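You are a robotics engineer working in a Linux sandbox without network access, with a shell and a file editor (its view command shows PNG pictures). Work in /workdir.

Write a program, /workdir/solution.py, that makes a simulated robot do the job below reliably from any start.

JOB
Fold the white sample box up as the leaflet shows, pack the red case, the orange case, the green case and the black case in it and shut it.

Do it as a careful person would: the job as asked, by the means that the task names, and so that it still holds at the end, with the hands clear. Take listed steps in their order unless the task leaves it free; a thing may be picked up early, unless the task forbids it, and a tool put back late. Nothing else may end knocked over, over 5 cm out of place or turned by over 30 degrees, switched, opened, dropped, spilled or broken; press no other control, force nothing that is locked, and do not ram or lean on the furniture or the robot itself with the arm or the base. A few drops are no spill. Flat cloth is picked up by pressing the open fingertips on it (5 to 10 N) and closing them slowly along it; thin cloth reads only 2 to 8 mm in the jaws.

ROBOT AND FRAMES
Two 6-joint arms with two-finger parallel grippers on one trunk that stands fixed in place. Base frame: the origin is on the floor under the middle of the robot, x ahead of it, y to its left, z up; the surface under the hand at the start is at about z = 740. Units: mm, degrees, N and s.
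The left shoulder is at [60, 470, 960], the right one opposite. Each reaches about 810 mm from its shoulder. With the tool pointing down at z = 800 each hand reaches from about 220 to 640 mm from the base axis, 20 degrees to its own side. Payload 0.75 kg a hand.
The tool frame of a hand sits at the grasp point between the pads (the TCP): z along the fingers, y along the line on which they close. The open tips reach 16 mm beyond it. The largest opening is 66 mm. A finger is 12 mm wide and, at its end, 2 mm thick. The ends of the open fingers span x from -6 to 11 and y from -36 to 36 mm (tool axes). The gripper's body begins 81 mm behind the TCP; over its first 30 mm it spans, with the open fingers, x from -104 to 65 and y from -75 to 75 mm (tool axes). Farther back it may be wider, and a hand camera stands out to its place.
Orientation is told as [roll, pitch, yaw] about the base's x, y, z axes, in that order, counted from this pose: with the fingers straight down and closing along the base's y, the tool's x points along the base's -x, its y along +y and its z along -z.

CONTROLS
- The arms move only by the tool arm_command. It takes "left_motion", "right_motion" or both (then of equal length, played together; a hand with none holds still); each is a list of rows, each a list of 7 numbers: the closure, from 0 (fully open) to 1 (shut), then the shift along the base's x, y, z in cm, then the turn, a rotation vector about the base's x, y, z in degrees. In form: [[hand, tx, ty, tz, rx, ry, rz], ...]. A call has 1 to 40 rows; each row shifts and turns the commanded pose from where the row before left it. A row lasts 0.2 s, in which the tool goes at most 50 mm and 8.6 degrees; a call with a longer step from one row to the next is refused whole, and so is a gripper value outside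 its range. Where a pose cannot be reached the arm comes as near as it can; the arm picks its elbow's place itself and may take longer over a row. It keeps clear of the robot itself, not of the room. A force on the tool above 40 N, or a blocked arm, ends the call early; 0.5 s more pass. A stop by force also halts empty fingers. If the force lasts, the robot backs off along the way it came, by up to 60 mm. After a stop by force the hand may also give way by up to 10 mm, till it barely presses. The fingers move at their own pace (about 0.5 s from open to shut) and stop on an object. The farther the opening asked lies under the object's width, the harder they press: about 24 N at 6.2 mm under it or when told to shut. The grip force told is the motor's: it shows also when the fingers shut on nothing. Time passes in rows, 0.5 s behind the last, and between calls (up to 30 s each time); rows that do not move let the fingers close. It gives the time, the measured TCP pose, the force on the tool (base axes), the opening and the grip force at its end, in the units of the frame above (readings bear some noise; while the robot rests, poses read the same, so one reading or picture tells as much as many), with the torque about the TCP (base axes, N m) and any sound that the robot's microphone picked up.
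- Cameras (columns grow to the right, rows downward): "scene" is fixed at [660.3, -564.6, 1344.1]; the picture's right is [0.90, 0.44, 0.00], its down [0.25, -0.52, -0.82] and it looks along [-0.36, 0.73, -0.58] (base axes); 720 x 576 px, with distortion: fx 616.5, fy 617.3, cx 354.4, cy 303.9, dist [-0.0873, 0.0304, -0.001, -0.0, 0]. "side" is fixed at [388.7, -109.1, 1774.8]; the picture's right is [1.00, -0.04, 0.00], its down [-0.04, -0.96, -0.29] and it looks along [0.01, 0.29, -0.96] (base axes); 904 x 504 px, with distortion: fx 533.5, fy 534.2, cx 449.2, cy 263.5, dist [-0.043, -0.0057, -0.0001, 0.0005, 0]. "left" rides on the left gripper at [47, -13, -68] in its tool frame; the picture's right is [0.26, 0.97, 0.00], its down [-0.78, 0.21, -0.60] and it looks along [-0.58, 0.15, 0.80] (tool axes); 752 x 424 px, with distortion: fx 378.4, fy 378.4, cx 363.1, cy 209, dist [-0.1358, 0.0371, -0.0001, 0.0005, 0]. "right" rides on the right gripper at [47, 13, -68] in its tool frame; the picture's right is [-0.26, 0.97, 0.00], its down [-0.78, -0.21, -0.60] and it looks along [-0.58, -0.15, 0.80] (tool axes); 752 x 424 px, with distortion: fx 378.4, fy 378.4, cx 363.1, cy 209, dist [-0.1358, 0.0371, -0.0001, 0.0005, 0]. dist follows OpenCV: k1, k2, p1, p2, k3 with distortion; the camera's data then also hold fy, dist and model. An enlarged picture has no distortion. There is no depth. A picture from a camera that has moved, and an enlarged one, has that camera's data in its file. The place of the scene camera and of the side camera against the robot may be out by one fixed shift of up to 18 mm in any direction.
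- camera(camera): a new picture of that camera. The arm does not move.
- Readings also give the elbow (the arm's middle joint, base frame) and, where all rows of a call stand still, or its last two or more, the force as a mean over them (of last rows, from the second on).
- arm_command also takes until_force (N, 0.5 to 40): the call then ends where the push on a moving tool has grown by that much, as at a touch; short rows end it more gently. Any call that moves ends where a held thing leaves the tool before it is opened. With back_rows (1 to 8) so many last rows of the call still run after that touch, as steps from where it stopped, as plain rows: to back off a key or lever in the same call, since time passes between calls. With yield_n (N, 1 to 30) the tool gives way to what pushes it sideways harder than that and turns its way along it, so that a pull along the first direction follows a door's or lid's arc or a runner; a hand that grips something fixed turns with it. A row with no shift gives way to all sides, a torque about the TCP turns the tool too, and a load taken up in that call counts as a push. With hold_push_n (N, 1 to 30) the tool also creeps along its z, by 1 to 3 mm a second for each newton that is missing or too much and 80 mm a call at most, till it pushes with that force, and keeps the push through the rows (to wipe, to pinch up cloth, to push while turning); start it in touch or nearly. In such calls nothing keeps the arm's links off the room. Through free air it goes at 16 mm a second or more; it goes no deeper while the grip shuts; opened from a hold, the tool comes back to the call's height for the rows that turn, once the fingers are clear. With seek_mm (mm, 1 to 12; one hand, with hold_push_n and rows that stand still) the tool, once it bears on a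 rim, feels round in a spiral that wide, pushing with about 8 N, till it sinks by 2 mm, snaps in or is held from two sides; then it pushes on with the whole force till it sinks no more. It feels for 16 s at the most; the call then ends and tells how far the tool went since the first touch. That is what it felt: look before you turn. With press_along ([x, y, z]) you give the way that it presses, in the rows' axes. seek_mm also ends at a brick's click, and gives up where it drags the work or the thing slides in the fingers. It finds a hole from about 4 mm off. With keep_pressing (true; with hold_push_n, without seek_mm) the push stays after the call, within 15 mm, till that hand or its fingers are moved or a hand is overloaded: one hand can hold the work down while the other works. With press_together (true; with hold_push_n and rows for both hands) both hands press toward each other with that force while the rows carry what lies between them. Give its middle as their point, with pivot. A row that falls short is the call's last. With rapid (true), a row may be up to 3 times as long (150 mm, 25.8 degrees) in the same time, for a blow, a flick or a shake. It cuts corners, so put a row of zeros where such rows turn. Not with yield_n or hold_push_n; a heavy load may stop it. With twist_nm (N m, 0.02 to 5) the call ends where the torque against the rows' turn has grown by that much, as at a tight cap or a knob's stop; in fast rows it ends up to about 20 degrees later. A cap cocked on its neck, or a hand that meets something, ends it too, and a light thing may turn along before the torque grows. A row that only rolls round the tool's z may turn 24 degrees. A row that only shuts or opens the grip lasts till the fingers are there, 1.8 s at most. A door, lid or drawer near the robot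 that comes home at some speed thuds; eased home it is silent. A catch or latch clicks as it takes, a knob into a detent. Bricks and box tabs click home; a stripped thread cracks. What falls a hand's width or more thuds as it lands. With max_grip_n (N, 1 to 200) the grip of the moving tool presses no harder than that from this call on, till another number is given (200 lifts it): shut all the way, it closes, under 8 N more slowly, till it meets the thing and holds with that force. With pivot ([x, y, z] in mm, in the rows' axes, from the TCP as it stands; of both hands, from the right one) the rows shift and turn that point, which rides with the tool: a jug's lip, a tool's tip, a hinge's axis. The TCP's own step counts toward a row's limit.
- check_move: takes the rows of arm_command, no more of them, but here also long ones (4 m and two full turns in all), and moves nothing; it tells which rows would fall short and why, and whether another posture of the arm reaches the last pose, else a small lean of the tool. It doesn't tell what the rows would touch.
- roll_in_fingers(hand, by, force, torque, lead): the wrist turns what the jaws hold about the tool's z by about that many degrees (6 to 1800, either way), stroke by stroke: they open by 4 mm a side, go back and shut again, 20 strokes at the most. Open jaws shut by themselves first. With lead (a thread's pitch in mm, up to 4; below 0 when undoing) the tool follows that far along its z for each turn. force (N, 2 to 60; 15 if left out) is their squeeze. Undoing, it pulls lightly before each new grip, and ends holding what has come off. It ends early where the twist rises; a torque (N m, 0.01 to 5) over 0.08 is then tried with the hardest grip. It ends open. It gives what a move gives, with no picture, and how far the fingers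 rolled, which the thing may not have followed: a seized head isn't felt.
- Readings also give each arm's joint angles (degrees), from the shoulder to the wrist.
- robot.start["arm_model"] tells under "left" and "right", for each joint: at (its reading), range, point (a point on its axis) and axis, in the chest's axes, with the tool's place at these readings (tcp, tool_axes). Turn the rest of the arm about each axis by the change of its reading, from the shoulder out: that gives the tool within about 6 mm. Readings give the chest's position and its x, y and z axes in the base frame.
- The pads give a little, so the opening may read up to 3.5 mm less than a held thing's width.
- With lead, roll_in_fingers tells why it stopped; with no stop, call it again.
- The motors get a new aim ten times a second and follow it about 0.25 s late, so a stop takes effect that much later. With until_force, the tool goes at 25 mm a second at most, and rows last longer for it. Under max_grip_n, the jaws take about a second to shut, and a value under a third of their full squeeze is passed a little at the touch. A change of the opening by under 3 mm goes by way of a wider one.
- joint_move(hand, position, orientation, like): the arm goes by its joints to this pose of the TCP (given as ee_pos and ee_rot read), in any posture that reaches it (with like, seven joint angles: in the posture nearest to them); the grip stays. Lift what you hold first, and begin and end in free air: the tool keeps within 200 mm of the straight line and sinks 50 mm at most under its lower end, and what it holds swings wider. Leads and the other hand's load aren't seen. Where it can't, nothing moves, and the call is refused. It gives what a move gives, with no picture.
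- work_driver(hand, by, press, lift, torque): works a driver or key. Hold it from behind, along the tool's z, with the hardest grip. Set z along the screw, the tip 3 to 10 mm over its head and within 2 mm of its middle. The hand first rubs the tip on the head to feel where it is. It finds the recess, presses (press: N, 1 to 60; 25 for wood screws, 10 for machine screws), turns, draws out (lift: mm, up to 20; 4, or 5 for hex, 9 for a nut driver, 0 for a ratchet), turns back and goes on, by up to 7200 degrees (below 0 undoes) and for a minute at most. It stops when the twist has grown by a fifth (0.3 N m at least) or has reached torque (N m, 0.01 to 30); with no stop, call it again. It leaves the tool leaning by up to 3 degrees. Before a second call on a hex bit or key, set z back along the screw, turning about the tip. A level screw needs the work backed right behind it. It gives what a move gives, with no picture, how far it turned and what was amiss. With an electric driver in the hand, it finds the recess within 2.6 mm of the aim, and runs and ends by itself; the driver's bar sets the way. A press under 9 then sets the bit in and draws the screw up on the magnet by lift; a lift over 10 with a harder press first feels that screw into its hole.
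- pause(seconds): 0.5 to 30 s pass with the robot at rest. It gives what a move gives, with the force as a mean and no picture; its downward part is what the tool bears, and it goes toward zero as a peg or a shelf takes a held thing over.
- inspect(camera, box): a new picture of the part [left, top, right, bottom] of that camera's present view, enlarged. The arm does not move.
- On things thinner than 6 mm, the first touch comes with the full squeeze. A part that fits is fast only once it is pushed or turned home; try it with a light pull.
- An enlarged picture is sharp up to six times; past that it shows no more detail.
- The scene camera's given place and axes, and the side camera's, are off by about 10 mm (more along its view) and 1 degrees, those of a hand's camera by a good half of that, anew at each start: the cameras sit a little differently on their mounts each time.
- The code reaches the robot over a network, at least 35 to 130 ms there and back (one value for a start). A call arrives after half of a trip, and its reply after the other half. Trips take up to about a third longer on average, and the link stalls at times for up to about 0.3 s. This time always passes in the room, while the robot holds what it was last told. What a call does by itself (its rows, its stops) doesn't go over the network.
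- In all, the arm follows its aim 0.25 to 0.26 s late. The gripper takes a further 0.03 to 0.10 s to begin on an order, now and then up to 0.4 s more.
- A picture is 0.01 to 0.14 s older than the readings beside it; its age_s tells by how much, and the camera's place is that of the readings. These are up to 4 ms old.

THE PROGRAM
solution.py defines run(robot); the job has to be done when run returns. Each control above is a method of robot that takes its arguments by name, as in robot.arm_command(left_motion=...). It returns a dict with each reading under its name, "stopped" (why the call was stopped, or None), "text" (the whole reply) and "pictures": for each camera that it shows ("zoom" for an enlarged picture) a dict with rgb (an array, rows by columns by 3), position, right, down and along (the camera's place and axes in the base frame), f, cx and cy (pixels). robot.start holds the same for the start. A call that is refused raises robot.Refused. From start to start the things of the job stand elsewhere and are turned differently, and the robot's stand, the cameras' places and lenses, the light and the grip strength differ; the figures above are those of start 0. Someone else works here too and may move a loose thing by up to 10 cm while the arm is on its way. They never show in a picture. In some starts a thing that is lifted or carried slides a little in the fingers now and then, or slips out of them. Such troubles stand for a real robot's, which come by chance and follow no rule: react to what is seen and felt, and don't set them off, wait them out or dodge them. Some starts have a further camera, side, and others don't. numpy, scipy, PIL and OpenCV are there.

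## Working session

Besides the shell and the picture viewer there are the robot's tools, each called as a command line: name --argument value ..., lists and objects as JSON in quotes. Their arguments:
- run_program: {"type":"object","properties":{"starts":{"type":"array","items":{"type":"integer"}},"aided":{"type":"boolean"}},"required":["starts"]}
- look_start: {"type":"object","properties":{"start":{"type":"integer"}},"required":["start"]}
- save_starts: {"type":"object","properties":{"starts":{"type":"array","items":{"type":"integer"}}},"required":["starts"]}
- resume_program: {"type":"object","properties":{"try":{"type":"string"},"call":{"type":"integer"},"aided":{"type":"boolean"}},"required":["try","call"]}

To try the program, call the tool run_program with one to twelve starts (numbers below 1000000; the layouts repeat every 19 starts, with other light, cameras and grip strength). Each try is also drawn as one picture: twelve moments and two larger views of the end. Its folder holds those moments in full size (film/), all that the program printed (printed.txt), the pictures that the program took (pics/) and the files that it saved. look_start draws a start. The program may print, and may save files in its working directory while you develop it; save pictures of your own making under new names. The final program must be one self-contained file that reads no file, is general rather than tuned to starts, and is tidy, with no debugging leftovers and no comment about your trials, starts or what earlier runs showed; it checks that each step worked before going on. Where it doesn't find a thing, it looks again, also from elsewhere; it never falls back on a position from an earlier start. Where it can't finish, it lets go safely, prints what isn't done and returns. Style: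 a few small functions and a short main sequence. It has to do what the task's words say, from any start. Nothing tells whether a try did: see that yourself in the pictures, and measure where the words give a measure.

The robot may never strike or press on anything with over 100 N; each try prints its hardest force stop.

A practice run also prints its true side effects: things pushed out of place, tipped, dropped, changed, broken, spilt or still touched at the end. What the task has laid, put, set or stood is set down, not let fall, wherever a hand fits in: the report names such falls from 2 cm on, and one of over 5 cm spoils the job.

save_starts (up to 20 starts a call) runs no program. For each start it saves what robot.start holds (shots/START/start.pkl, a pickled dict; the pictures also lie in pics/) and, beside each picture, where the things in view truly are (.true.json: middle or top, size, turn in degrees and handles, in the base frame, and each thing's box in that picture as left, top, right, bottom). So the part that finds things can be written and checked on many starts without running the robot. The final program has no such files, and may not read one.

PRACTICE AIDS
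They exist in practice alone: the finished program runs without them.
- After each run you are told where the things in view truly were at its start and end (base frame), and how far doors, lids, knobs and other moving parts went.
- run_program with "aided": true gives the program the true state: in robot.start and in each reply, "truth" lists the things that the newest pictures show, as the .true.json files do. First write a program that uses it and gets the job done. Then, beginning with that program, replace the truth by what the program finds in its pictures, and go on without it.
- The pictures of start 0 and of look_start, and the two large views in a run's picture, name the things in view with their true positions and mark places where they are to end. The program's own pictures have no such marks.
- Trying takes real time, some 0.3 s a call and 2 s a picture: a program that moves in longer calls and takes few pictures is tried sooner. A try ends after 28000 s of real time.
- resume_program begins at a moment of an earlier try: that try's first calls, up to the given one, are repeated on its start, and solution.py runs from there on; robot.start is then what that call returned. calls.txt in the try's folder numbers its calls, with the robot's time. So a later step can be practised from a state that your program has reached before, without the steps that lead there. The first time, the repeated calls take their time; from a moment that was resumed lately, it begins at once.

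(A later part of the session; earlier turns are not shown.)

```bash
cd /workdir; ls; wc -l src/*; cat build.sh; cat src/a_geo.py src/b_arm.py
```

```text
an.py
build.sh
c2.sh
cal13.pkl
cl.sh
dm.sh
e1.py
exp.py
geo.py
last.sh
lg.py
lib.py
mock.py
mont.py
pics
rect.py
runs
shots
solution.py
src
src_bak1
src_bak2
src_bak3
src_bak4
src_bak5
start0
t1.py
t10.py
t11.py
t2.py
t3.py
t4.py
t5.py
t6.py
t7.py
t8.py
t9.py
top.py
v
   80 src/a_geo.py
  274 src/b_arm.py
  115 src/c_box.py
  364 src/d_see.py
   93 src/dev.py
   26 src/dev0.py
  236 src/e_fold.py
  343 src/f_steps.py
  156 src/g_pack.py
  102 src/h_lid.py
   26 src/kin0.py
  111 src/model0.py
 1926 total
cat src/[a-k]_*.py src/dev.py ${1:-exp.py} > solution.py; python3 -c "import ast;ast.parse(open('solution.py').read())"
import contextlib
import functools
import itertools
import re

import cv2
import numpy as np
from scipy.optimize import linear_sum_assignment

X, Y, Z = np.eye(3)
DOWN = np.diag([-1., 1., -1.])


# ---------------------------------------------------------------- geometry
def turn(vector):
    """Rotation matrix of a rotation vector in degrees."""
    return cv2.Rodrigues(np.radians(np.asarray(vector, float)))[0]


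def turn_of(rotation):
    """Rotation vector in degrees of a rotation matrix."""
    return np.degrees(cv2.Rodrigues(np.ascontiguousarray(rotation))[0].ravel())


def frame(rotation=np.eye(3), origin=(0, 0, 0)):
    out = np.eye(4)
    out[:3, :3], out[:3, 3] = rotation, origin
    return out


def apply(pose, points):
    return np.asarray(points, float) @ pose[:3, :3].T + pose[:3, 3]


def about(point, vector):
    """Rigid turn by a rotation vector about a point."""
    rotation = turn(vector)
    return frame(rotation, point - rotation @ point)


def shifted(pose, shift):
    return frame(pose[:3, :3], pose[:3, 3] + shift)


def gap(a, b):
    """Shift and turn that lead from pose a to pose b."""
    return np.r_[b[:3, 3] - a[:3, 3], turn_of(b[:3, :3] @ a[:3, :3].T)]


def advance(pose, step):
    return frame(turn(step[3:]) @ pose[:3, :3], pose[:3, 3] + step[:3])


def unit(v):
    return v / (np.linalg.norm(v, axis=-1, keepdims=True) + 1e-12)


def wrap(angle):
    return (angle + 180) % 360 - 180


def sin(angle):
    return np.sin(np.radians(angle))


def cos(angle):
    return np.cos(np.radians(angle))


def heading(v):
    return np.degrees(np.arctan2(v[1], v[0]))


def hand_pose(point, along, across):
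    """Hand at a point, its fingers pointing along one direction and closing along another."""
    z = unit(np.asarray(along, float))
    y = unit(across - z * (z @ across))
    return frame(np.array([np.cross(y, z), y, z]).T, point)


# ---------------------------------------------------------------- arms
UPPER, FORE, HAND, KINK = 305.94, 300., 200., 11.31
OPEN = 66.
TABLE = 740.
CLEAR = TABLE + 95                          # fingertips this high pass over every fold of the open box
TIP = frame(origin=(2.7, 0, 16.5))          # middle of the fingertips' edges in the tool frame
LOW = np.array([-170, -95, 22, -168, 8, -168])
HIGH = np.array([170, 66, 170, 168, 121, 168])
SOFTNESS = np.array([.5, .17, .19, 1.5, .7, 1.5])      # degrees per N m
BEAM = np.array([(-200, -600, 870), (200, 600, 912)])  # corners of the trunk's cross-beam
HULL = np.array([point for block in (                   # points on fingers, rail, motor, camera and wrist
    [(-14, 12), (-25, 25), (-60, -40)], [(-25, 20), (-75, 75), (-127, -85)], [(-107, -25), (-32, 32), (-160, -97)],
    [(25, 68), (-35, 35), (-115, -72)], [(-35, 35), (-35, 35), (-240, -127)])
    for point in itertools.product(*(np.linspace(*span, 4) for span in block))])
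ARM_SIGMA = np.r_[.7, 1, 1, 2.5, 2.5, 2.5, .1, .2, 3, 3, 3, 7, 7, 12, .6, .6, .6]


def links(shoulder, q):
    """Joint points, joint axes and tool pose of an arm at joint angles q."""
    waist = turn(Z * q[0])
    fore = waist @ turn(Y * (q[1] + q[2]))
    rolled = fore @ turn(Z * q[3])
    tool = rolled @ turn(Y * q[4]) @ turn(Z * q[5])
    elbow = shoulder + UPPER * waist @ [sin(q[1] + KINK), 0, cos(q[1] + KINK)]
    wrist = elbow + FORE * fore[:, 2]
    points = np.array([shoulder, shoulder, elbow, wrist, wrist, wrist])
    axes = np.array([Z, waist[:, 1], waist[:, 1], fore[:, 2], rolled[:, 1], tool[:, 2]])
    return points, axes, frame(tool, wrist + HAND * tool[:, 2])


def solve_joints(shoulder, tool):
    """Joint angles for a tool pose; beyond its reach the arm comes out straight."""
    w = tool[:3, 3] - HAND * tool[:3, 2] - shoulder
    d = np.clip(np.linalg.norm(w), 50, UPPER + FORE - .01)
    slope = heading([w[2], np.hypot(w[0], w[1])])
    upper = slope - np.degrees(np.arccos((UPPER ** 2 + d * d - FORE ** 2) / (2 * UPPER * d)))
    fore = slope + np.degrees(np.arccos((FORE ** 2 + d * d - UPPER ** 2) / (2 * FORE * d)))
    m = (turn(Z * heading(w)) @ turn(Y * fore)).T @ tool[:3, :3]
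    return np.array([heading(w), upper - KINK, fore - upper + KINK, heading(m[:, 2]),
                     np.degrees(np.arccos(np.clip(m[2, 2], -1, 1))), heading([-m[2, 0], m[2, 1]])])


def weight_torques(q):
    """Rough torque of the arm's own weight about each joint."""
    points, axes, tool = links(np.zeros(3), q)
    masses = np.array([points[2], points[3], apply(tool, [-15, 0, -110])])
    carried = np.array([[0, 0, 0], [.9, .5, .8], [0, .5, .8], [0, 0, .8], [0, 0, .8], [0, 0, .8]])
    lever = carried @ masses - carried.sum(1)[:, None] * points
    return np.einsum('ij,ij->i', axes, np.cross(lever, -Z)) / 100


def giving(shoulder, q, force):
    """How far each joint gives way when the fingertips push with this force."""
    points, axes, tool = links(shoulder, q)
    return SOFTNESS * (np.cross(axes, apply(tool, TIP[:3, 3]) - points) @ force) / 1000


class Failed(Exception):
    """A step of the job did not work."""


class Arm:
    """One arm: its calibrated fingertip pose, and moves that allow for sag and friction."""

    def __init__(self, robot, side, errors):
        self.robot, self.side, self.errors = robot, side, errors
        self.sign = 1 if side == 'left' else -1
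        self.shoulder = np.array([60., 470. * self.sign, 960.])
        self.servo = np.array([[0, 0, .25, 0], [0, .2, .4, .1], [0, .15, .3, .08],
                               [0, .9, .35, 0], [0, .25, .35, 0], [0, .8, .35, 0]])
        self.servo_cov = np.array([np.diag([.3, g, .15, h]) ** 2 for g, h in
                                   [(0, 0), (.07, .03), (.1, .04), (.4, .1), (.3, .1), (.8, .1)]])
        self.read(robot.start)
        self.mount = np.linalg.inv(self.reading) @ camera_pose(robot.start['pictures'][side])
        self.way, self.grip, self.partner = np.zeros(6), OPEN, None
        self.resync()

    def read(self, reply):
        roll, pitch, yaw = reply[self.side + '_ee_rot']
        rotation = turn(Z * yaw) @ turn(Y * pitch) @ turn(X * roll) @ DOWN
        self.reading = frame(rotation, reply[self.side + '_ee_pos'])
        self.q = solve_joints(self.shoulder, self.reading)
        self.joints, self.width = list(reply[self.side + '_joint angles']), reply[self.side + '_gripper_width']
        self.squeeze = reply[self.side + '_gripper_force']
        self.force = np.array(reply[self.side + '_contact_force'])

    def resync(self):
        """Take the arm's aim to be the one that would hold it where it is."""
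        self.way, self.goal, self.push, self.adrift = np.zeros(6), self.q, np.zeros(3), True
        self.aim = links(self.shoulder, self.q - self.lag(self.q, self.way))[2]

    def reset_aim(self):
        """A stop leaves the aim only roughly known; in free air, set it anew."""
        m = self.aim[:3, :3] @ DOWN
        angles = [heading(m[2, :0:-1]), -np.degrees(np.arcsin(m[2, 0])), heading(m[:, 0])]
        with contextlib.suppress(self.robot.Refused):
            self.read(self.robot.joint_move(hand=self.side, position=self.aim[:3, 3].tolist(),
                                            orientation=list(map(float, angles)), like=self.joints))
            self.adrift = False

    def true_tool(self, q, errors=None):
        e = self.errors if errors is None else errors
        bent = q + e[:6] + np.r_[0, e[6:8], 0, 0, 0] * weight_torques(q)
        return shifted(links(self.shoulder, bent)[2], e[8:11])

    def true_mount(self, errors=None):
        e = self.errors if errors is None else errors
        return self.mount @ frame(turn(e[14:17]), e[11:14])

    @property
    def tip(self):
        return self.true_tool(self.q) @ TIP

    def joints_for(self, tip):
        e = self.errors
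        q = solve_joints(self.shoulder, shifted(tip @ np.linalg.inv(TIP), -e[8:11])) - e[:6]
        return q - np.r_[0, e[6:8], 0, 0, 0] * weight_torques(q)

    def slack(self, tip):
        """How far in degrees the joints stay from their limits at this fingertip pose."""
        q = self.joints_for(tip)
        return min((q - LOW).min(), (HIGH - q).min())

    def ease(self, tips):
        """How well these fingertip poses keep off the joints' limits, full stretch, the trunk and the table.
        Below zero they do not."""
        def margins(tip):
            hull, wrist = apply(tip, HULL), apply(tip, -Z * (HAND + TIP[2, 3]))
            return self.slack(tip), (598 - np.linalg.norm(wrist - self.shoulder)) / 4, \
                np.linalg.norm(hull - np.clip(hull, *BEAM), axis=1).min() / 3 - 5, (hull[:, 2].min() - TABLE - 8) / 2

        leaps = abs(np.diff([self.joints_for(tip) for tip in tips], axis=0)).max(initial=0)
        return min(np.min([margins(tip) for tip in tips]), 180 - leaps)

    def viewing(self, pose, point, distance):
        """The pose, shifted so that the hand's camera sees a point from this far, just beyond the fingertips."""
        camera = pose @ np.linalg.inv(TIP) @ self.true_mount()
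        pose = shifted(pose, point - camera[:3, 3] - distance * unit(camera[:3, 2] - .25 * camera[:3, 1]))
        return shifted(pose, Z * max(CLEAR - pose[2, 3], 0))

    def lag_terms(self, q, way):
        load = weight_torques(q)
        return np.c_[np.ones(6), load, -way, -way * abs(load)]

    def lag(self, q, way):
        """How far each joint stays off its aim after moving the given way."""
        return (self.lag_terms(q, way) * self.servo).sum(1)

    def learn(self, moved):
        seen = wrap(self.q - solve_joints(self.shoulder, self.aim)) - self.lag(self.q, self.way)
        for j, h in enumerate(self.lag_terms(self.q, self.way)):
            if moved[j] and abs(seen[j]) < 2.5 and not self.adrift:
                cov = self.servo_cov[j] + np.diag([.08, 0, .03, 0]) ** 2
                gain = cov @ h / (h @ cov @ h + .15 ** 2)
                self.servo[j] += gain * seen[j]
                self.servo_cov[j] = cov - np.outer(gain, h @ cov)

    def rows_for(self, path, grips, pushes):
        """Command rows that carry the joints along a path, and the point of the path that each row aims at."""
        rows, aims, last = [], [], self.goal.copy()
        for k, (q, grip, push) in enumerate(zip(path, grips, pushes)):
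            moving = abs(q - last) > .12
            self.way = np.where(moving, np.sign(q - last), self.way)
            last, give = np.where(moving, q, last), giving(self.shoulder, q, push)
            self.way[1:3] = np.where(abs(give) > .15, np.sign(give), self.way)[1:3]
            rows += self.rows_to(q - self.lag(q, self.way) + give, grip)
            aims += [k] * (len(rows) - len(aims))
        self.goal, self.push = path[-1], pushes[-1]
        return rows, aims

    def rows_to(self, joints, grip):
        aim = links(self.shoulder, joints)[2]
        step, self.aim = gap(self.aim, aim), aim
        self.grip = grip
        count = int(max(np.linalg.norm(step[:3]) / 49, np.linalg.norm(step[3:]) / 8.4)) + 1
        row = np.r_[np.clip(1 - grip / OPEN, 0, 1), step[:3] / 10 / count, step[3:] / count]
        return [row.tolist()] * count

    def send(self, rows, **options):
        """Play the rows; gives the row at which something left the fingers, if it did."""
        for first in range(0, len(rows), 40):
            self.reply = self.robot.arm_command(**{self.side + '_motion': rows[first:first + 40]}, **options)
            self.read(self.reply)
            stop = self.reply['stopped']
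            if stop:
                for arm in (self, self.partner):
                    arm.read(self.reply)
                    arm.resync()
                if 'left the tool' not in stop:
                    raise Failed(f'the {self.side} arm was {stop}')
                row = re.search(r'row (\d+)', stop)
                return first + int(row[1]) - 1 if row else min(first + 40, len(rows)) - 1

    def follow(self, tips, grip=None, speed=100., push=(0, 0, 0), free=True, **options):
        """Lead the fingertips through poses along straight lines, at about this many mm a second."""
        widths = np.broadcast_to(self.grip if grip is None else grip, len(tips))
        path, grips, pushes, force = [], [], [], self.push
        pose, width = self.true_tool(self.goal) @ TIP, self.grip if np.ndim(grip) else widths[0]
        for tip, end_width, end_force in zip(tips, widths, np.broadcast_to(push, (len(tips), 3))):
            step = gap(pose, tip)
            count = int(np.ceil(max(np.linalg.norm(step[:3]), 4 * np.linalg.norm(step[3:]), .1,
                                    np.linalg.norm(end_force - force), abs(end_width - width)) / (speed * .2)))
            for share in np.arange(1, count + 1) / count:
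                path.append(self.joints_for(advance(pose, step * share)))
                grips.append(width + (end_width - width) * share)
                pushes.append(force + (end_force - force) * share)
            pose, width, force = tip, end_width, end_force
        self.run(path, grips, pushes, free and not np.any(pushes), **options)

    def run(self, path, grips, pushes, free, **options):
        if (np.array(path) < LOW - 4).any() or (np.array(path) > HIGH + 4).any():
            raise Failed(f'the {self.side} arm cannot reach that far')
        before = self.q
        rows, aims = self.rows_for(path, grips, pushes)
        row = self.send(rows, **options)
        if row is not None:
            rest = max(aims[row], 1) if len(path) > 1 else 0
            self.run(path[rest:], grips[rest:], pushes[rest:], False, **options)
        elif free:
            recent = path[-1] - ([before] + path)[max(len(path) - 4, 0)]
            self.learn((recent * self.way > .4) & ((self.q - before) * self.way > .3))

    def swing(self, tip, grip=None, clear=CLEAR):
        """Go to a pose through free air: up over the box, across with all joints turning evenly, and down."""
        def above(pose):
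            return self.joints_for(shifted(pose, Z * max(clear - pose[2, 3], 0) * far))

        here = self.true_tool(self.goal) @ TIP
        far = np.linalg.norm(gap(here, tip) * [1, 1, 0, 1, 1, 1]) > 22
        stops, path, grips = [self.goal, above(here), above(tip), self.joints_for(tip)], [], []
        for leg, (start, end) in enumerate(zip(stops, stops[1:])):
            travel = gap(links(self.shoulder, start)[2], links(self.shoulder, end)[2])
            count = np.ceil(max(np.linalg.norm(travel[:3]) / 36, abs(end - start).max() / 10,
                                np.linalg.norm(travel[3:]) / 7.2, .1 * (leg == 1)) - .01)
            for share in np.arange(1, count + 1) / count:
                q = start + (end - start) * share
                pose = self.true_tool(q) @ TIP
                path.append(above(pose) if leg == 1 and pose[2, 3] < clear - 3 else q)
                grips.append(self.grip if grip is None or leg == 0 else grip)
        self.run(path, grips, np.zeros((len(path), 3)), True)
        if self.adrift:
            self.reset_aim()

    def settle(self, tip, within=1.2, tries=4):
        """Correct what friction left over until the fingertips are at the pose."""
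        goal = self.joints_for(tip)
        for _ in range(tries):
            left = gap(self.tip, tip)
            if np.linalg.norm(left[:3]) < within and np.linalg.norm(left[3:]) < 1.5:
                break
            short, aim = goal - self.q, solve_joints(self.shoulder, self.aim)
            moving = abs(short) > [.06, .07, .07, .2, .15, .4]
            way = np.where(moving, np.sign(short), self.way)
            reverse = self.lag(goal, self.way) - self.lag(goal, way)
            self.way, before = way, self.q
            self.send(self.rows_to(aim + short * moving + .8 * reverse, self.grip))
            self.learn((self.q - before) * way > .3)
        self.goal = goal if abs(goal - self.q).max() < .5 else self.q

    def go(self, tip, grip=None, speed=120., within=1.2):
        self.follow([tip], grip, speed)
        self.settle(tip, within)

    def retreat(self):
        """Open the fingers where they are and rise."""
        self.follow([self.tip], min(self.width + 16, OPEN), free=False)
        self.follow([shifted(self.tip, Z * max(CLEAR - self.tip[2, 3], 5))], free=False)

    def park(self):
        pose = hand_pose((320, 420 * self.sign, 950), -Z, Y)
        if np.linalg.norm(gap(self.tip, pose)) > 30:
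            self.swing(pose, OPEN)
```

```bash
cd /workdir; cat src/c_box.py src/e_fold.py
```

```text
# ---------------------------------------------------------------- the box: panels of the flat blank, in mm
# The box frame sits in the middle of the bottom: x across, y toward the lid, z up.
HALF = 1.5                                  # half the card's thickness


def mirror(points):
    return [(-x, y) for x, y in points][::-1]


def both(points):
    return points + mirror(points)


SIDE = [(86.5, -66), (129.3, -66), (129.3, 66), (86.5, 66)]
FRONT_EAR = [(90, -65.7), (90, -120.9), (117.3, -120.9), (127.1, -101.5), (127.1, -65.7)]
BACK_EAR = [(127.1, 65.7), (127.1, 97), (117.3, 116.6), (90, 116.6), (90, 65.7)]
WING = [(81.8, 119.3), (88.5, 120.6), (95.5, 125.3), (102, 132), (110, 144.5), (116.4, 157.2), (116.4, 220.3),
        (81.8, 233.8)]
PANELS = {  # name: parent, point on the crease, axis of the crease, outline
    'bottom': (None, (0, 0), (0, 0), both([(86.5, -69), (86.5, 69)])),
    'side+': ('bottom', (86.5, 0), (0, -1), SIDE),
    'side-': ('bottom', (-86.5, 0), (0, 1), mirror(SIDE)),
    'front ear+': ('side+', (108, -65.7), (-1, 0), FRONT_EAR),
    'front ear-': ('side-', (-108, -65.7), (-1, 0), mirror(FRONT_EAR)),
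    'back ear+': ('side+', (108, 65.7), (1, 0), BACK_EAR),
    'back ear-': ('side-', (-108, 65.7), (1, 0), mirror(BACK_EAR)),
    'front': ('bottom', (0, -69), (-1, 0), both([(87.7, -112.5), (87.7, -69)])),
    'rim': ('front', (0, -112.1), (-1, 0), both([(83, -118.8), (83.3, -112.1)])),
    'inner': ('rim', (0, -118.8), (-1, 0), both([(80.4, -159.2), (83, -118.8)])),
    'back': ('bottom', (0, 69), (1, 0), both([(86, 69), (86, 112.3)])),
    'lid': ('back', (0, 112.1), (1, 0), both([(82, 112.1), (82, 240)])),
    'wing+': ('lid', (81.8, 186), (0, -1), WING),
    'wing-': ('lid', (-81.8, 186), (0, 1), mirror(WING)),
    'flap': ('lid', (0, 239.8), (1, 0), both([(77, 239.8), (64.7, 275.3)])),
}
NAMES = list(PANELS)
CUT_EDGES = {
    'side+': SIDE, 'front ear+': FRONT_EAR, 'back ear+': BACK_EAR, 'wing+': WING,
    'front': [(87.7, -112.5), (87.7, -74)],
    'inner': [(0, -159.2), (30, -159.2), (32, -162.3), (63, -162.3), (65, -159.2), (80.4, -159.2), (83, -119)],
    'back': [(86, 69), (86, 112.3)],
    'flap': [(77, 240.5), (64.7, 275.3), (0, 275.3)],
    'bottom': [(29, -64.7), (29, -59.4), (66, -59.4), (66, -64.7), (29, -64.7)],
}


def points_along(line, spacing):
    """Evenly spaced points on a polyline, each with the line's direction."""
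    out = []
    for a, b in zip(np.array(line[:-1], float), np.array(line[1:], float)):
        count = int(round((np.linalg.norm(b - a) - 1.5) / spacing))
        out += [np.r_[a + (b - a) * (k + .5) / count, unit(b - a)] for k in range(count)]
    return out


def ancestry(name):
    return [] if name == 'bottom' else ancestry(PANELS[name][0]) + [name]


EDGES = np.array([np.r_[NAMES.index(panel), point] for name, line in CUT_EDGES.items()
                  for panel, cut in ((name, line), (name.replace('+', '-'), mirror(line)))
                  for point in points_along(cut, 3.)])
CARRIED_BY = np.array([[crease in ancestry(name) for crease in NAMES[1:]] for name in NAMES])


def crease(name):
    """Point on a panel's crease and the crease's axis, in the flat blank."""
    return np.r_[PANELS[name][1], 0.], np.r_[PANELS[name][2], 0.]


def panel_frames(pose, angles):
    frames = [pose]
    for name, angle in zip(NAMES[1:], angles):
        point, axis = crease(name)
        frames.append(frames[NAMES.index(PANELS[name][0])] @ about(point, axis * angle))
    return np.array(frames)


def hidden(frames, eye, points, owners):
    """Which points some other panel hides from the eye."""
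    out = np.zeros(len(points), bool)
    for k, name in enumerate(NAMES):
        back = np.linalg.inv(frames[k])
        e, p, outline = apply(back, eye), apply(back, points), np.array(PANELS[name][3])
        face = np.sign(e[2]) * HALF
        share = (e[2] - face) / (e[2] - p[:, 2] + 1e-9)
        offset = (e[:2] + share[:, None] * (p[:, :2] - e[:2]))[:, None] - outline
        side = unit(np.roll(outline, -1, 0) - outline)
        inside = (offset[..., 1] * side[:, 0] - offset[..., 0] * side[:, 1]).min(1) > -1
        out |= inside & (share > 0) & ((p[:, 2] - face) * np.sign(e[2]) < -.7) & (owners != k)
    return out


def box_edges(frames, camera):
    """Visible points on the cut edges: panel, place, direction along the edge, direction off the card."""
    k, eye = EDGES[:, 0].astype(int), camera[:3, 3]
    face = HALF * np.sign(np.einsum('ij,ij->i', eye - frames[:, :3, 3], frames[:, :3, 2]))[k]
    points = np.einsum('nij,nj->ni', frames[k, :3, :3], np.c_[EDGES[:, 1:3], face]) + frames[k, :3, 3]
    along = np.einsum('nij,nj->ni', frames[k, :3, :2], EDGES[:, 3:5])
    outward = np.cross(along, frames[k, :3, 2])
    seen = ~hidden(frames, eye, points, k) & ((points - eye) @ camera[:3, 2] > 20)
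    return k[seen], points[seen], along[seen], outward[seen]


def finger_edges(width):
    """Points on the fingers' outlines in the tool frame: place, direction along, direction into the finger."""
    near, far = np.array([7.7, .6, 16.5]), np.array([-2.3, 0, 16.5])
    lines = [([far, near - .6 * Y], 1., -Z + .3 * Y), ([near, near + [7.6, 18.8, -40]], 2., -X - Y),
             ([far, far + [-14.8, 4, -40]], 2., X + Y)]
    out = np.array([np.r_[p, inward] for line, spacing, inward in lines for p in points_along(line, spacing)])
    out[:, 1] += width / 2
    out = np.r_[out, out * np.tile([1, -1, 1], 3)]
    return out[:, :3], out[:, 3:6], out[:, 6:]


# ---------------------------------------------------------------- folding
# A stance is the way round (1 or -1) that a hand stands on a crease.
# A path is a list of stages; a stage is a speed and a list of (fingertip pose, opening, downward push).
INNER, MIDDLE, OUTER = -1, 0, 1


def hinge(frames, name):
    """Frame on a panel's crease: x along it, y toward the panel when flat, z up from its parent."""
    point, axis = crease(name)
    return frames[NAMES.index(PANELS[name][0])] @ frame(np.array([axis, np.cross(Z, axis), Z]).T, point)


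def jaws(place, stance, finger, y, z, roll, width, push=0., order=None, shove=0.):
    """Waypoint with one fingertip at (y, z) of a hinge frame; a positive roll raises the outer finger."""
    rotation = turn(X * roll) @ hand_pose(Z, -Z, Y * stance)[:3, :3]
    middle = np.array([0, y, z]) - finger * width / 2 * np.array([0, cos(roll), sin(roll)])
    return place @ frame(rotation, middle), width if order is None else order, -push * Z - shove * place[:3, 1]


def perform(arm, path, **options):
    for speed, points in path:
        poses, widths, pushes = zip(*points)
        if speed:
            arm.follow(poses, widths, speed, pushes, free=speed >= 100, **options)
        else:
            arm.swing(poses[0], widths[0])


def opening(length, inside, roll, angle):
    """Opening at which the outer finger touches a flap while the inner one stands this far inside its crease."""
    lead = angle - roll
    at_edge = length * cos(lead) + inside * cos(roll) + HALF * sin(lead) - .1 * (length * sin(lead) - inside * sin(roll))
    at_tip = (HALF + inside * sin(angle) + HALF * cos(angle)) / sin(max(lead, 60))
    return max(at_edge, at_tip) if lead > 70 else at_edge


def stroke_steps(length, rest, inside, goal):
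    """Angle of the flap, roll of the hand and opening in a stroke. The flap's edge sticks to the pad until it is
    steep enough to slide up it."""
    height, steps = max(length * sin(rest) - HALF * cos(rest) - HALF, 0), []
    for roll in np.arange(0, 41 if rest < 8 else 49, 4):
        lead = np.degrees(np.arcsin(min((height + inside * sin(roll)) / length, sin(72))))
        steps.append((roll + lead, roll))
    if lead > 58:
        steps += [(angle, min(roll, 150 - .7 * angle)) for angle in np.arange(roll + lead + 6, 95 + 2 * inside, 6)]
    return [(angle, roll, opening(length, inside, roll, angle)) for angle, roll in steps if angle <= goal]


def between(place, stance, inner, outer, push=0., load=0.):
    """Waypoint with the two fingertips at these (y, z) of a hinge frame."""
    span = np.subtract(outer, inner)
    width = min(np.linalg.norm(span), OPEN)
    return jaws(place, stance, INNER, *inner, heading(span), width, push, max(width - load, 0))


def let_go(arm, place, stance, inside, roll, by):
    """Open the fingers round the inner one, so that the flap springs back without dragging the box, and rise."""
    def at(width, z=HALF, push=0., order=None):
        return jaws(place, stance, INNER, -inside, z, roll, min(width, OPEN), push, order)

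    widths = np.linspace(arm.width, min(arm.width + by, OPEN), int(by / 5) + 2)
    perform(arm, [(90, [at(widths[0], push=8, order=arm.grip)] + [at(width, push=8) for width in widths[1:]] +
                   [at(widths[-1], 6), jaws(place, stance, INNER, -inside, 60, min(roll, 20), OPEN)])], max_grip_n=200)


def inner_finger(arm, place):
    """Where the inner fingertip stands in a hinge frame."""
    tip = np.linalg.inv(place) @ arm.tip
    return tip[:3, 3] - tip[:3, 1] * np.sign(tip[1, 1]) * arm.width / 2


def bite(angle, roll, flat):
    """How far under the flap's width the opening must be asked to bend it without lifting the hand."""
    if flat:
        return np.interp(roll, [0, 45], [4.6, 3.2])
    return max(np.interp(angle - roll, [8, 20, 45], [4, 2.4, 1.6]), np.interp(angle, [90, 105], [0, 3.2]))


def stroke(arm, place, stance, length, rest, goal, hold, bias, cap=0):
    """One finger holds the card down inside a crease while the other takes the flap by its edge and folds it over."""
    def at(roll, width, order=None, z=HALF, force=None, out=0., shove=0.):
        return jaws(place, stance, INNER, out - inside, z, roll, width, push if force is None else force, order, shove)

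    flat, push = rest < 8, np.interp(rest, [8, 20, 40], [21, 18, 15])
    inside = min(OPEN - 5 - length * cos(rest) - HALF * sin(rest), length - 3)
    width = stroke_steps(length, rest, inside, goal)[0][2]
    first, start = np.interp(rest, [2, 6, 15], [bias - 170 / width, -120 / width, -.5]), min(width + 10, OPEN)
    perform(arm, [(0, [at(first, OPEN, z=65, force=0, out=5 * (not flat))]),
                  (100, [at(first, OPEN, z=28, force=0, out=5 * (not flat)), at(first, start, z=9, force=0)])])
    arm.settle(at(first, start, z=9)[0], 3., 1)
    perform(arm, [(50, [at(first, start, z=1, force=0), at(first, start, force=15)])])
    log('  land', inner_finger(arm, place), 'in %.1f' % inside, arm.force.round())  #D
    place = place @ frame(origin=Z * np.clip(inner_finger(arm, place)[2] - HALF, -3, 3))
    if cap:
        perform(arm, [(90, [at(first, width, width - 9)] * 2)], max_grip_n=cap)
        inside -= np.clip(width - arm.width + .5, -3, 6)
        place = place @ frame(origin=Y * (inner_finger(arm, place)[1] + inside))
        log('  held inside %.1f w %.1f sq %.0f cap %d' % (inside, arm.width, arm.squeeze, cap))  #D
        steps = stroke_steps(length, rest, inside, goal)
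        spare = arm.width - steps[0][2]
        for part in (steps[:5], steps[4:8], steps[7:11], steps[10:]):
            if len(part) < 2: continue
            perform(arm, [(35, [at(roll, w + spare, min(w + spare - np.interp(angle, [70, 115], [9, 3.2]), arm.grip), shove=2)
                                for angle, roll, w in part[1:]])], max_grip_n=cap if part[0][0] < 90 else 200)
            angle, roll, _ = part[-1]
            log('  part %.0f' % angle, inner_finger(arm, place), 'w %.1f/%.1f sq %.0f' % (arm.width, part[-1][2], arm.squeeze))  #D
        arm.robot.pause(seconds=hold or .5)
        return let_go(arm, place, stance, inside, roll, np.interp(angle, [40, 90, 140], [8, 20, 45]))
    if rest < 42:
        under = bite(rest, 0, flat)
        for _ in range(4):
            order = (arm.width if arm.squeeze > 2 else min(width + 1.5 * (not flat), arm.grip + under - 3.5)) - under
            perform(arm, [(90, [at(first, order + under, order)])])
            if arm.squeeze > 2 * under:
                break
        inside -= np.clip(width - arm.width + .5, -3, 6)
        place = place @ frame(origin=Y * (inner_finger(arm, place)[1] + inside))
        log('  held inside %.1f w %.1f sq %.0f' % (inside, arm.width, arm.squeeze))  #D
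    steps = stroke_steps(length, rest, inside, goal)
    spare = arm.width - steps[0][2] if rest < 42 else 0
    for part in (steps[:5], steps[4:8], steps[7:]) if rest < 30 else [steps]:
        spare = arm.width - part[0][2] if flat else spare
        points = [at(roll, w + spare, min(w + spare - bite(angle, roll, flat), arm.grip), shove=2) for angle, roll, w in part[1:]]
        perform(arm, [(np.interp(rest, [8, 35], [28, 55]), points)])
        angle, roll, _ = part[-1]
        log('  part %.0f' % angle, inner_finger(arm, place), 'w %.1f/%.1f sq %.0f' % (arm.width, part[-1][2], arm.squeeze))  #D
        if flat and arm.width < arm.grip + .5:
            break
    if hold and angle > goal - 25:
        arm.robot.pause(seconds=hold)
    let_go(arm, place, stance, inside, roll, np.interp(angle, [40, 90, 140], [8, 20, 45]))


def sweep(arm, place, stance, length, rest, goal, hold):
    """Fold a flap that already stands right over, the outer fingertip circling the crease."""
    inner = (-min(length + 4, OPEN - 3 - length * (cos(rest) - .1)), HALF)

    def at(angle, push=14.):
        radius, off = np.interp(angle, [rest, 100, 180], [12, 26, 28]), np.interp(angle, [rest, 100], [12, 2])
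        return between(place, stance, inner, radius * np.array([cos(angle), sin(angle)]) +
                       off * np.array([sin(angle), -cos(angle)]), push)

    def open_at(z, push=0., wide=0.):
        return jaws(place, stance, INNER, inner[0] + wide, z, 1, OPEN, push)

    perform(arm, [(0, [open_at(75, wide=9)]), (100, [open_at(28, wide=9), open_at(9, wide=1)]), (40, [open_at(1), open_at(1, 13)]),
                  (55, [at(angle) for angle in np.linspace(rest + 10, goal, 14)])])
    log('  sweep', inner_finger(arm, place), arm.width, arm.squeeze, 'd %.0f' % inner[0])  #D
    arm.robot.pause(seconds=hold)
    perform(arm, [(90, [at(angle, 9) for angle in np.linspace(goal, 85, 8)] + [jaws(place, stance, INNER, inner[0], 5, 15, OPEN)]),
                  (100, [jaws(place, stance, INNER, inner[0], 70, 10, OPEN)])])


def ray(angle, length):
    return length * np.array([cos(angle), sin(angle)])


def leaning(point, stance, lean):
    """The waypoint with the hand leaning along the wall, away from the hinge frame's middle."""
    pose, *rest = point
    return pose @ frame(turn(Y * lean * stance), -Z * 5 * abs(sin(lean))), *rest


def raise_path(place, stance, lean, front, slope):
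    """The outer pad tilts the inner wall upright; the fingers pinch it and draw the front wall up against the ears."""
    def at(point, roll, width, order=None):
        return leaning(jaws(place @ frame(origin=X * 8), stance, OUTER, *point, roll, width, 0, order), stance, lean)

    angles = np.linspace(min(max(slope - 14, 5), 70), 85, 7)
    tips = [ray(front, 43) + ray(angle, np.interp(angle, [5, 45, 85], [36, 30, 22])) for angle in angles]
    rolls = np.interp(angles, [20, 85], [-30, 0])
    return [at(tips[0] + (26, 70), rolls[0], 48), at(tips[0] + (19, 4), rolls[0], 48), at(tips[0] + (9, 0), rolls[0], 48)] + \
        [at(*way) for way in zip(tips, rolls, np.linspace(48, 20, 7))] + \
        [at(ray(angle, 44) + (1.5, 21), 0, 3, 0) for angle in (front, *np.linspace(front, 106, 8))] + \
        [at((20, 68), 0, 28), at((44, 64), -10, 44), at((52, 105), -10, 44)]


def roll_path(place, stance, lean, front, slope, spare=0.):
    """The inner finger leads the inner wall over the ears and turns it down, while the outer finger comes down behind
    the front wall and backs it."""
    def at(y, z, roll, width, order=None, push=0.):
        return leaning(jaws(place @ frame(origin=X * 38), stance, INNER, y, z, roll, width, push, order), stance, lean)

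    start = max(43 * cos(front) + max(47 * cos(slope), 0) + 20, 40)
    return [at(start + 8, 105, -30, 3), at(start, 52, -30, 3), at(30, 56, -30, 3), at(5, 60, -30, 3), at(-14, 60, -30, 12),
            at(-20, 58, -25, 42 + spare), at(-22, 53, -28, 40 + spare), at(-30, 51, -30, 34 + spare), at(-31, 40, -20, 32 + spare),
            at(-27, 28, -10, 28 + spare), at(-19, 21, -3, 21 + spare / 2), at(-8, 18, -3, 10, 0), at(-8, 15, -3, 10, 0, 13)]


def nip_path(place, stance, lean, front, slope):
    """The outer finger sets the front wall upright, and the inner one turns the overhanging inner wall down."""
    def at(y, z):
        return leaning(jaws(spot, stance, OUTER, y, z, -30, OPEN), stance, lean)

    spot = place @ frame(origin=X * 38)
    y = ((ray(front, 43) + ray(slope, 23)) @ ray(-30, 1) + 45) / cos(30)
    closing = [((-50, 55), (-2, 25), 0, 0), ((-42, 40), (-2, 25), 0, 0), ((-31, 28), (-1, 22), 0, 0), ((-20, 21), (0, 20), 0, 2),
               ((-8, 18), (2, 18), 0, 10), ((-8, 15), (2, 15), 13, 10)]
    return [at(y + 35, 85), at(y, 25), at(-2, 25)] + [leaning(between(spot, stance, *way), stance, lean) for way in closing]


def pin_path(place, stance, lean, inside):
    """Shut fingers come down on the bottom and hold it, leaning away from the other hand."""
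    return [leaning(jaws(place @ frame(origin=X * -16), stance, MIDDLE, -inside, z, 30, 10, push), stance, -lean)
            for z, push in ((85, 0), (11, 0), (2, 0), (3, 15))]


def hold_path(place, stance, lean, front, slope):
    """One finger stands on the bottom, and the other presses the front wall against the ears."""
    def at(roll, width, z=HALF, push=16., order=None):
        return leaning(jaws(place @ frame(origin=X * -48), stance, INNER, -inside, z, roll, width, push, order), stance, -lean)

    inside = min(OPEN - 9 - 44 * cos(front) - max(47 * cos(slope), 0), 35)
    steps = [(roll, opening(45, inside, roll, angle)) for angle, roll in np.linspace((front, 0), (92, 36), 7)]
    return [at(0, OPEN, 100, 0), at(0, OPEN, 10, 0), at(1, OPEN, 1, 0), at(1, OPEN)] + \
        [at(roll, min(width, OPEN), order=min(width - 3, OPEN)) for roll, width in steps]


def ear_path(box, name, rest, stance, goal=126.):
    """One finger stands on the bottom inside a corner while the other sweeps the ear round toward it."""
    corner = np.sign(PANELS[name][1])
    stand = np.array([22., 32.])

    def at(angle, z=HALF, push=14., wide=0.):
        reach, off = np.interp(angle, [-8, 130], [15, 37]), np.interp(angle, [-8, 130], [21, 2])
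        sweep = reach * np.array([sin(angle), -cos(angle)]) - off * np.array([cos(angle), sin(angle)])
        a, b = ((np.array([86.5, 65.7]) - p) * corner for p in (stand, sweep))
        place = box @ frame(turn(Z * (heading(b - a) - 90)), np.r_[a, 0])
        return jaws(place, stance, INNER, wide, z, 5, min(np.linalg.norm(b - a) + wide, OPEN), push)

    start, back = min(rest - 3, 50), np.linspace(goal, 45, 10)
    return [(0, [at(start, 70, 0, 13)]), (100, [at(start, 22, 0, 13), at(start, 8, 0, 2)]), (50, [at(start, 1, 0), at(start)]),
            (80, [at(angle) for angle in np.linspace(start, goal, 16)]),
            (110, [at(angle) for angle in back] + [at(45, 5, 0), at(45, 70, 0)])]
```

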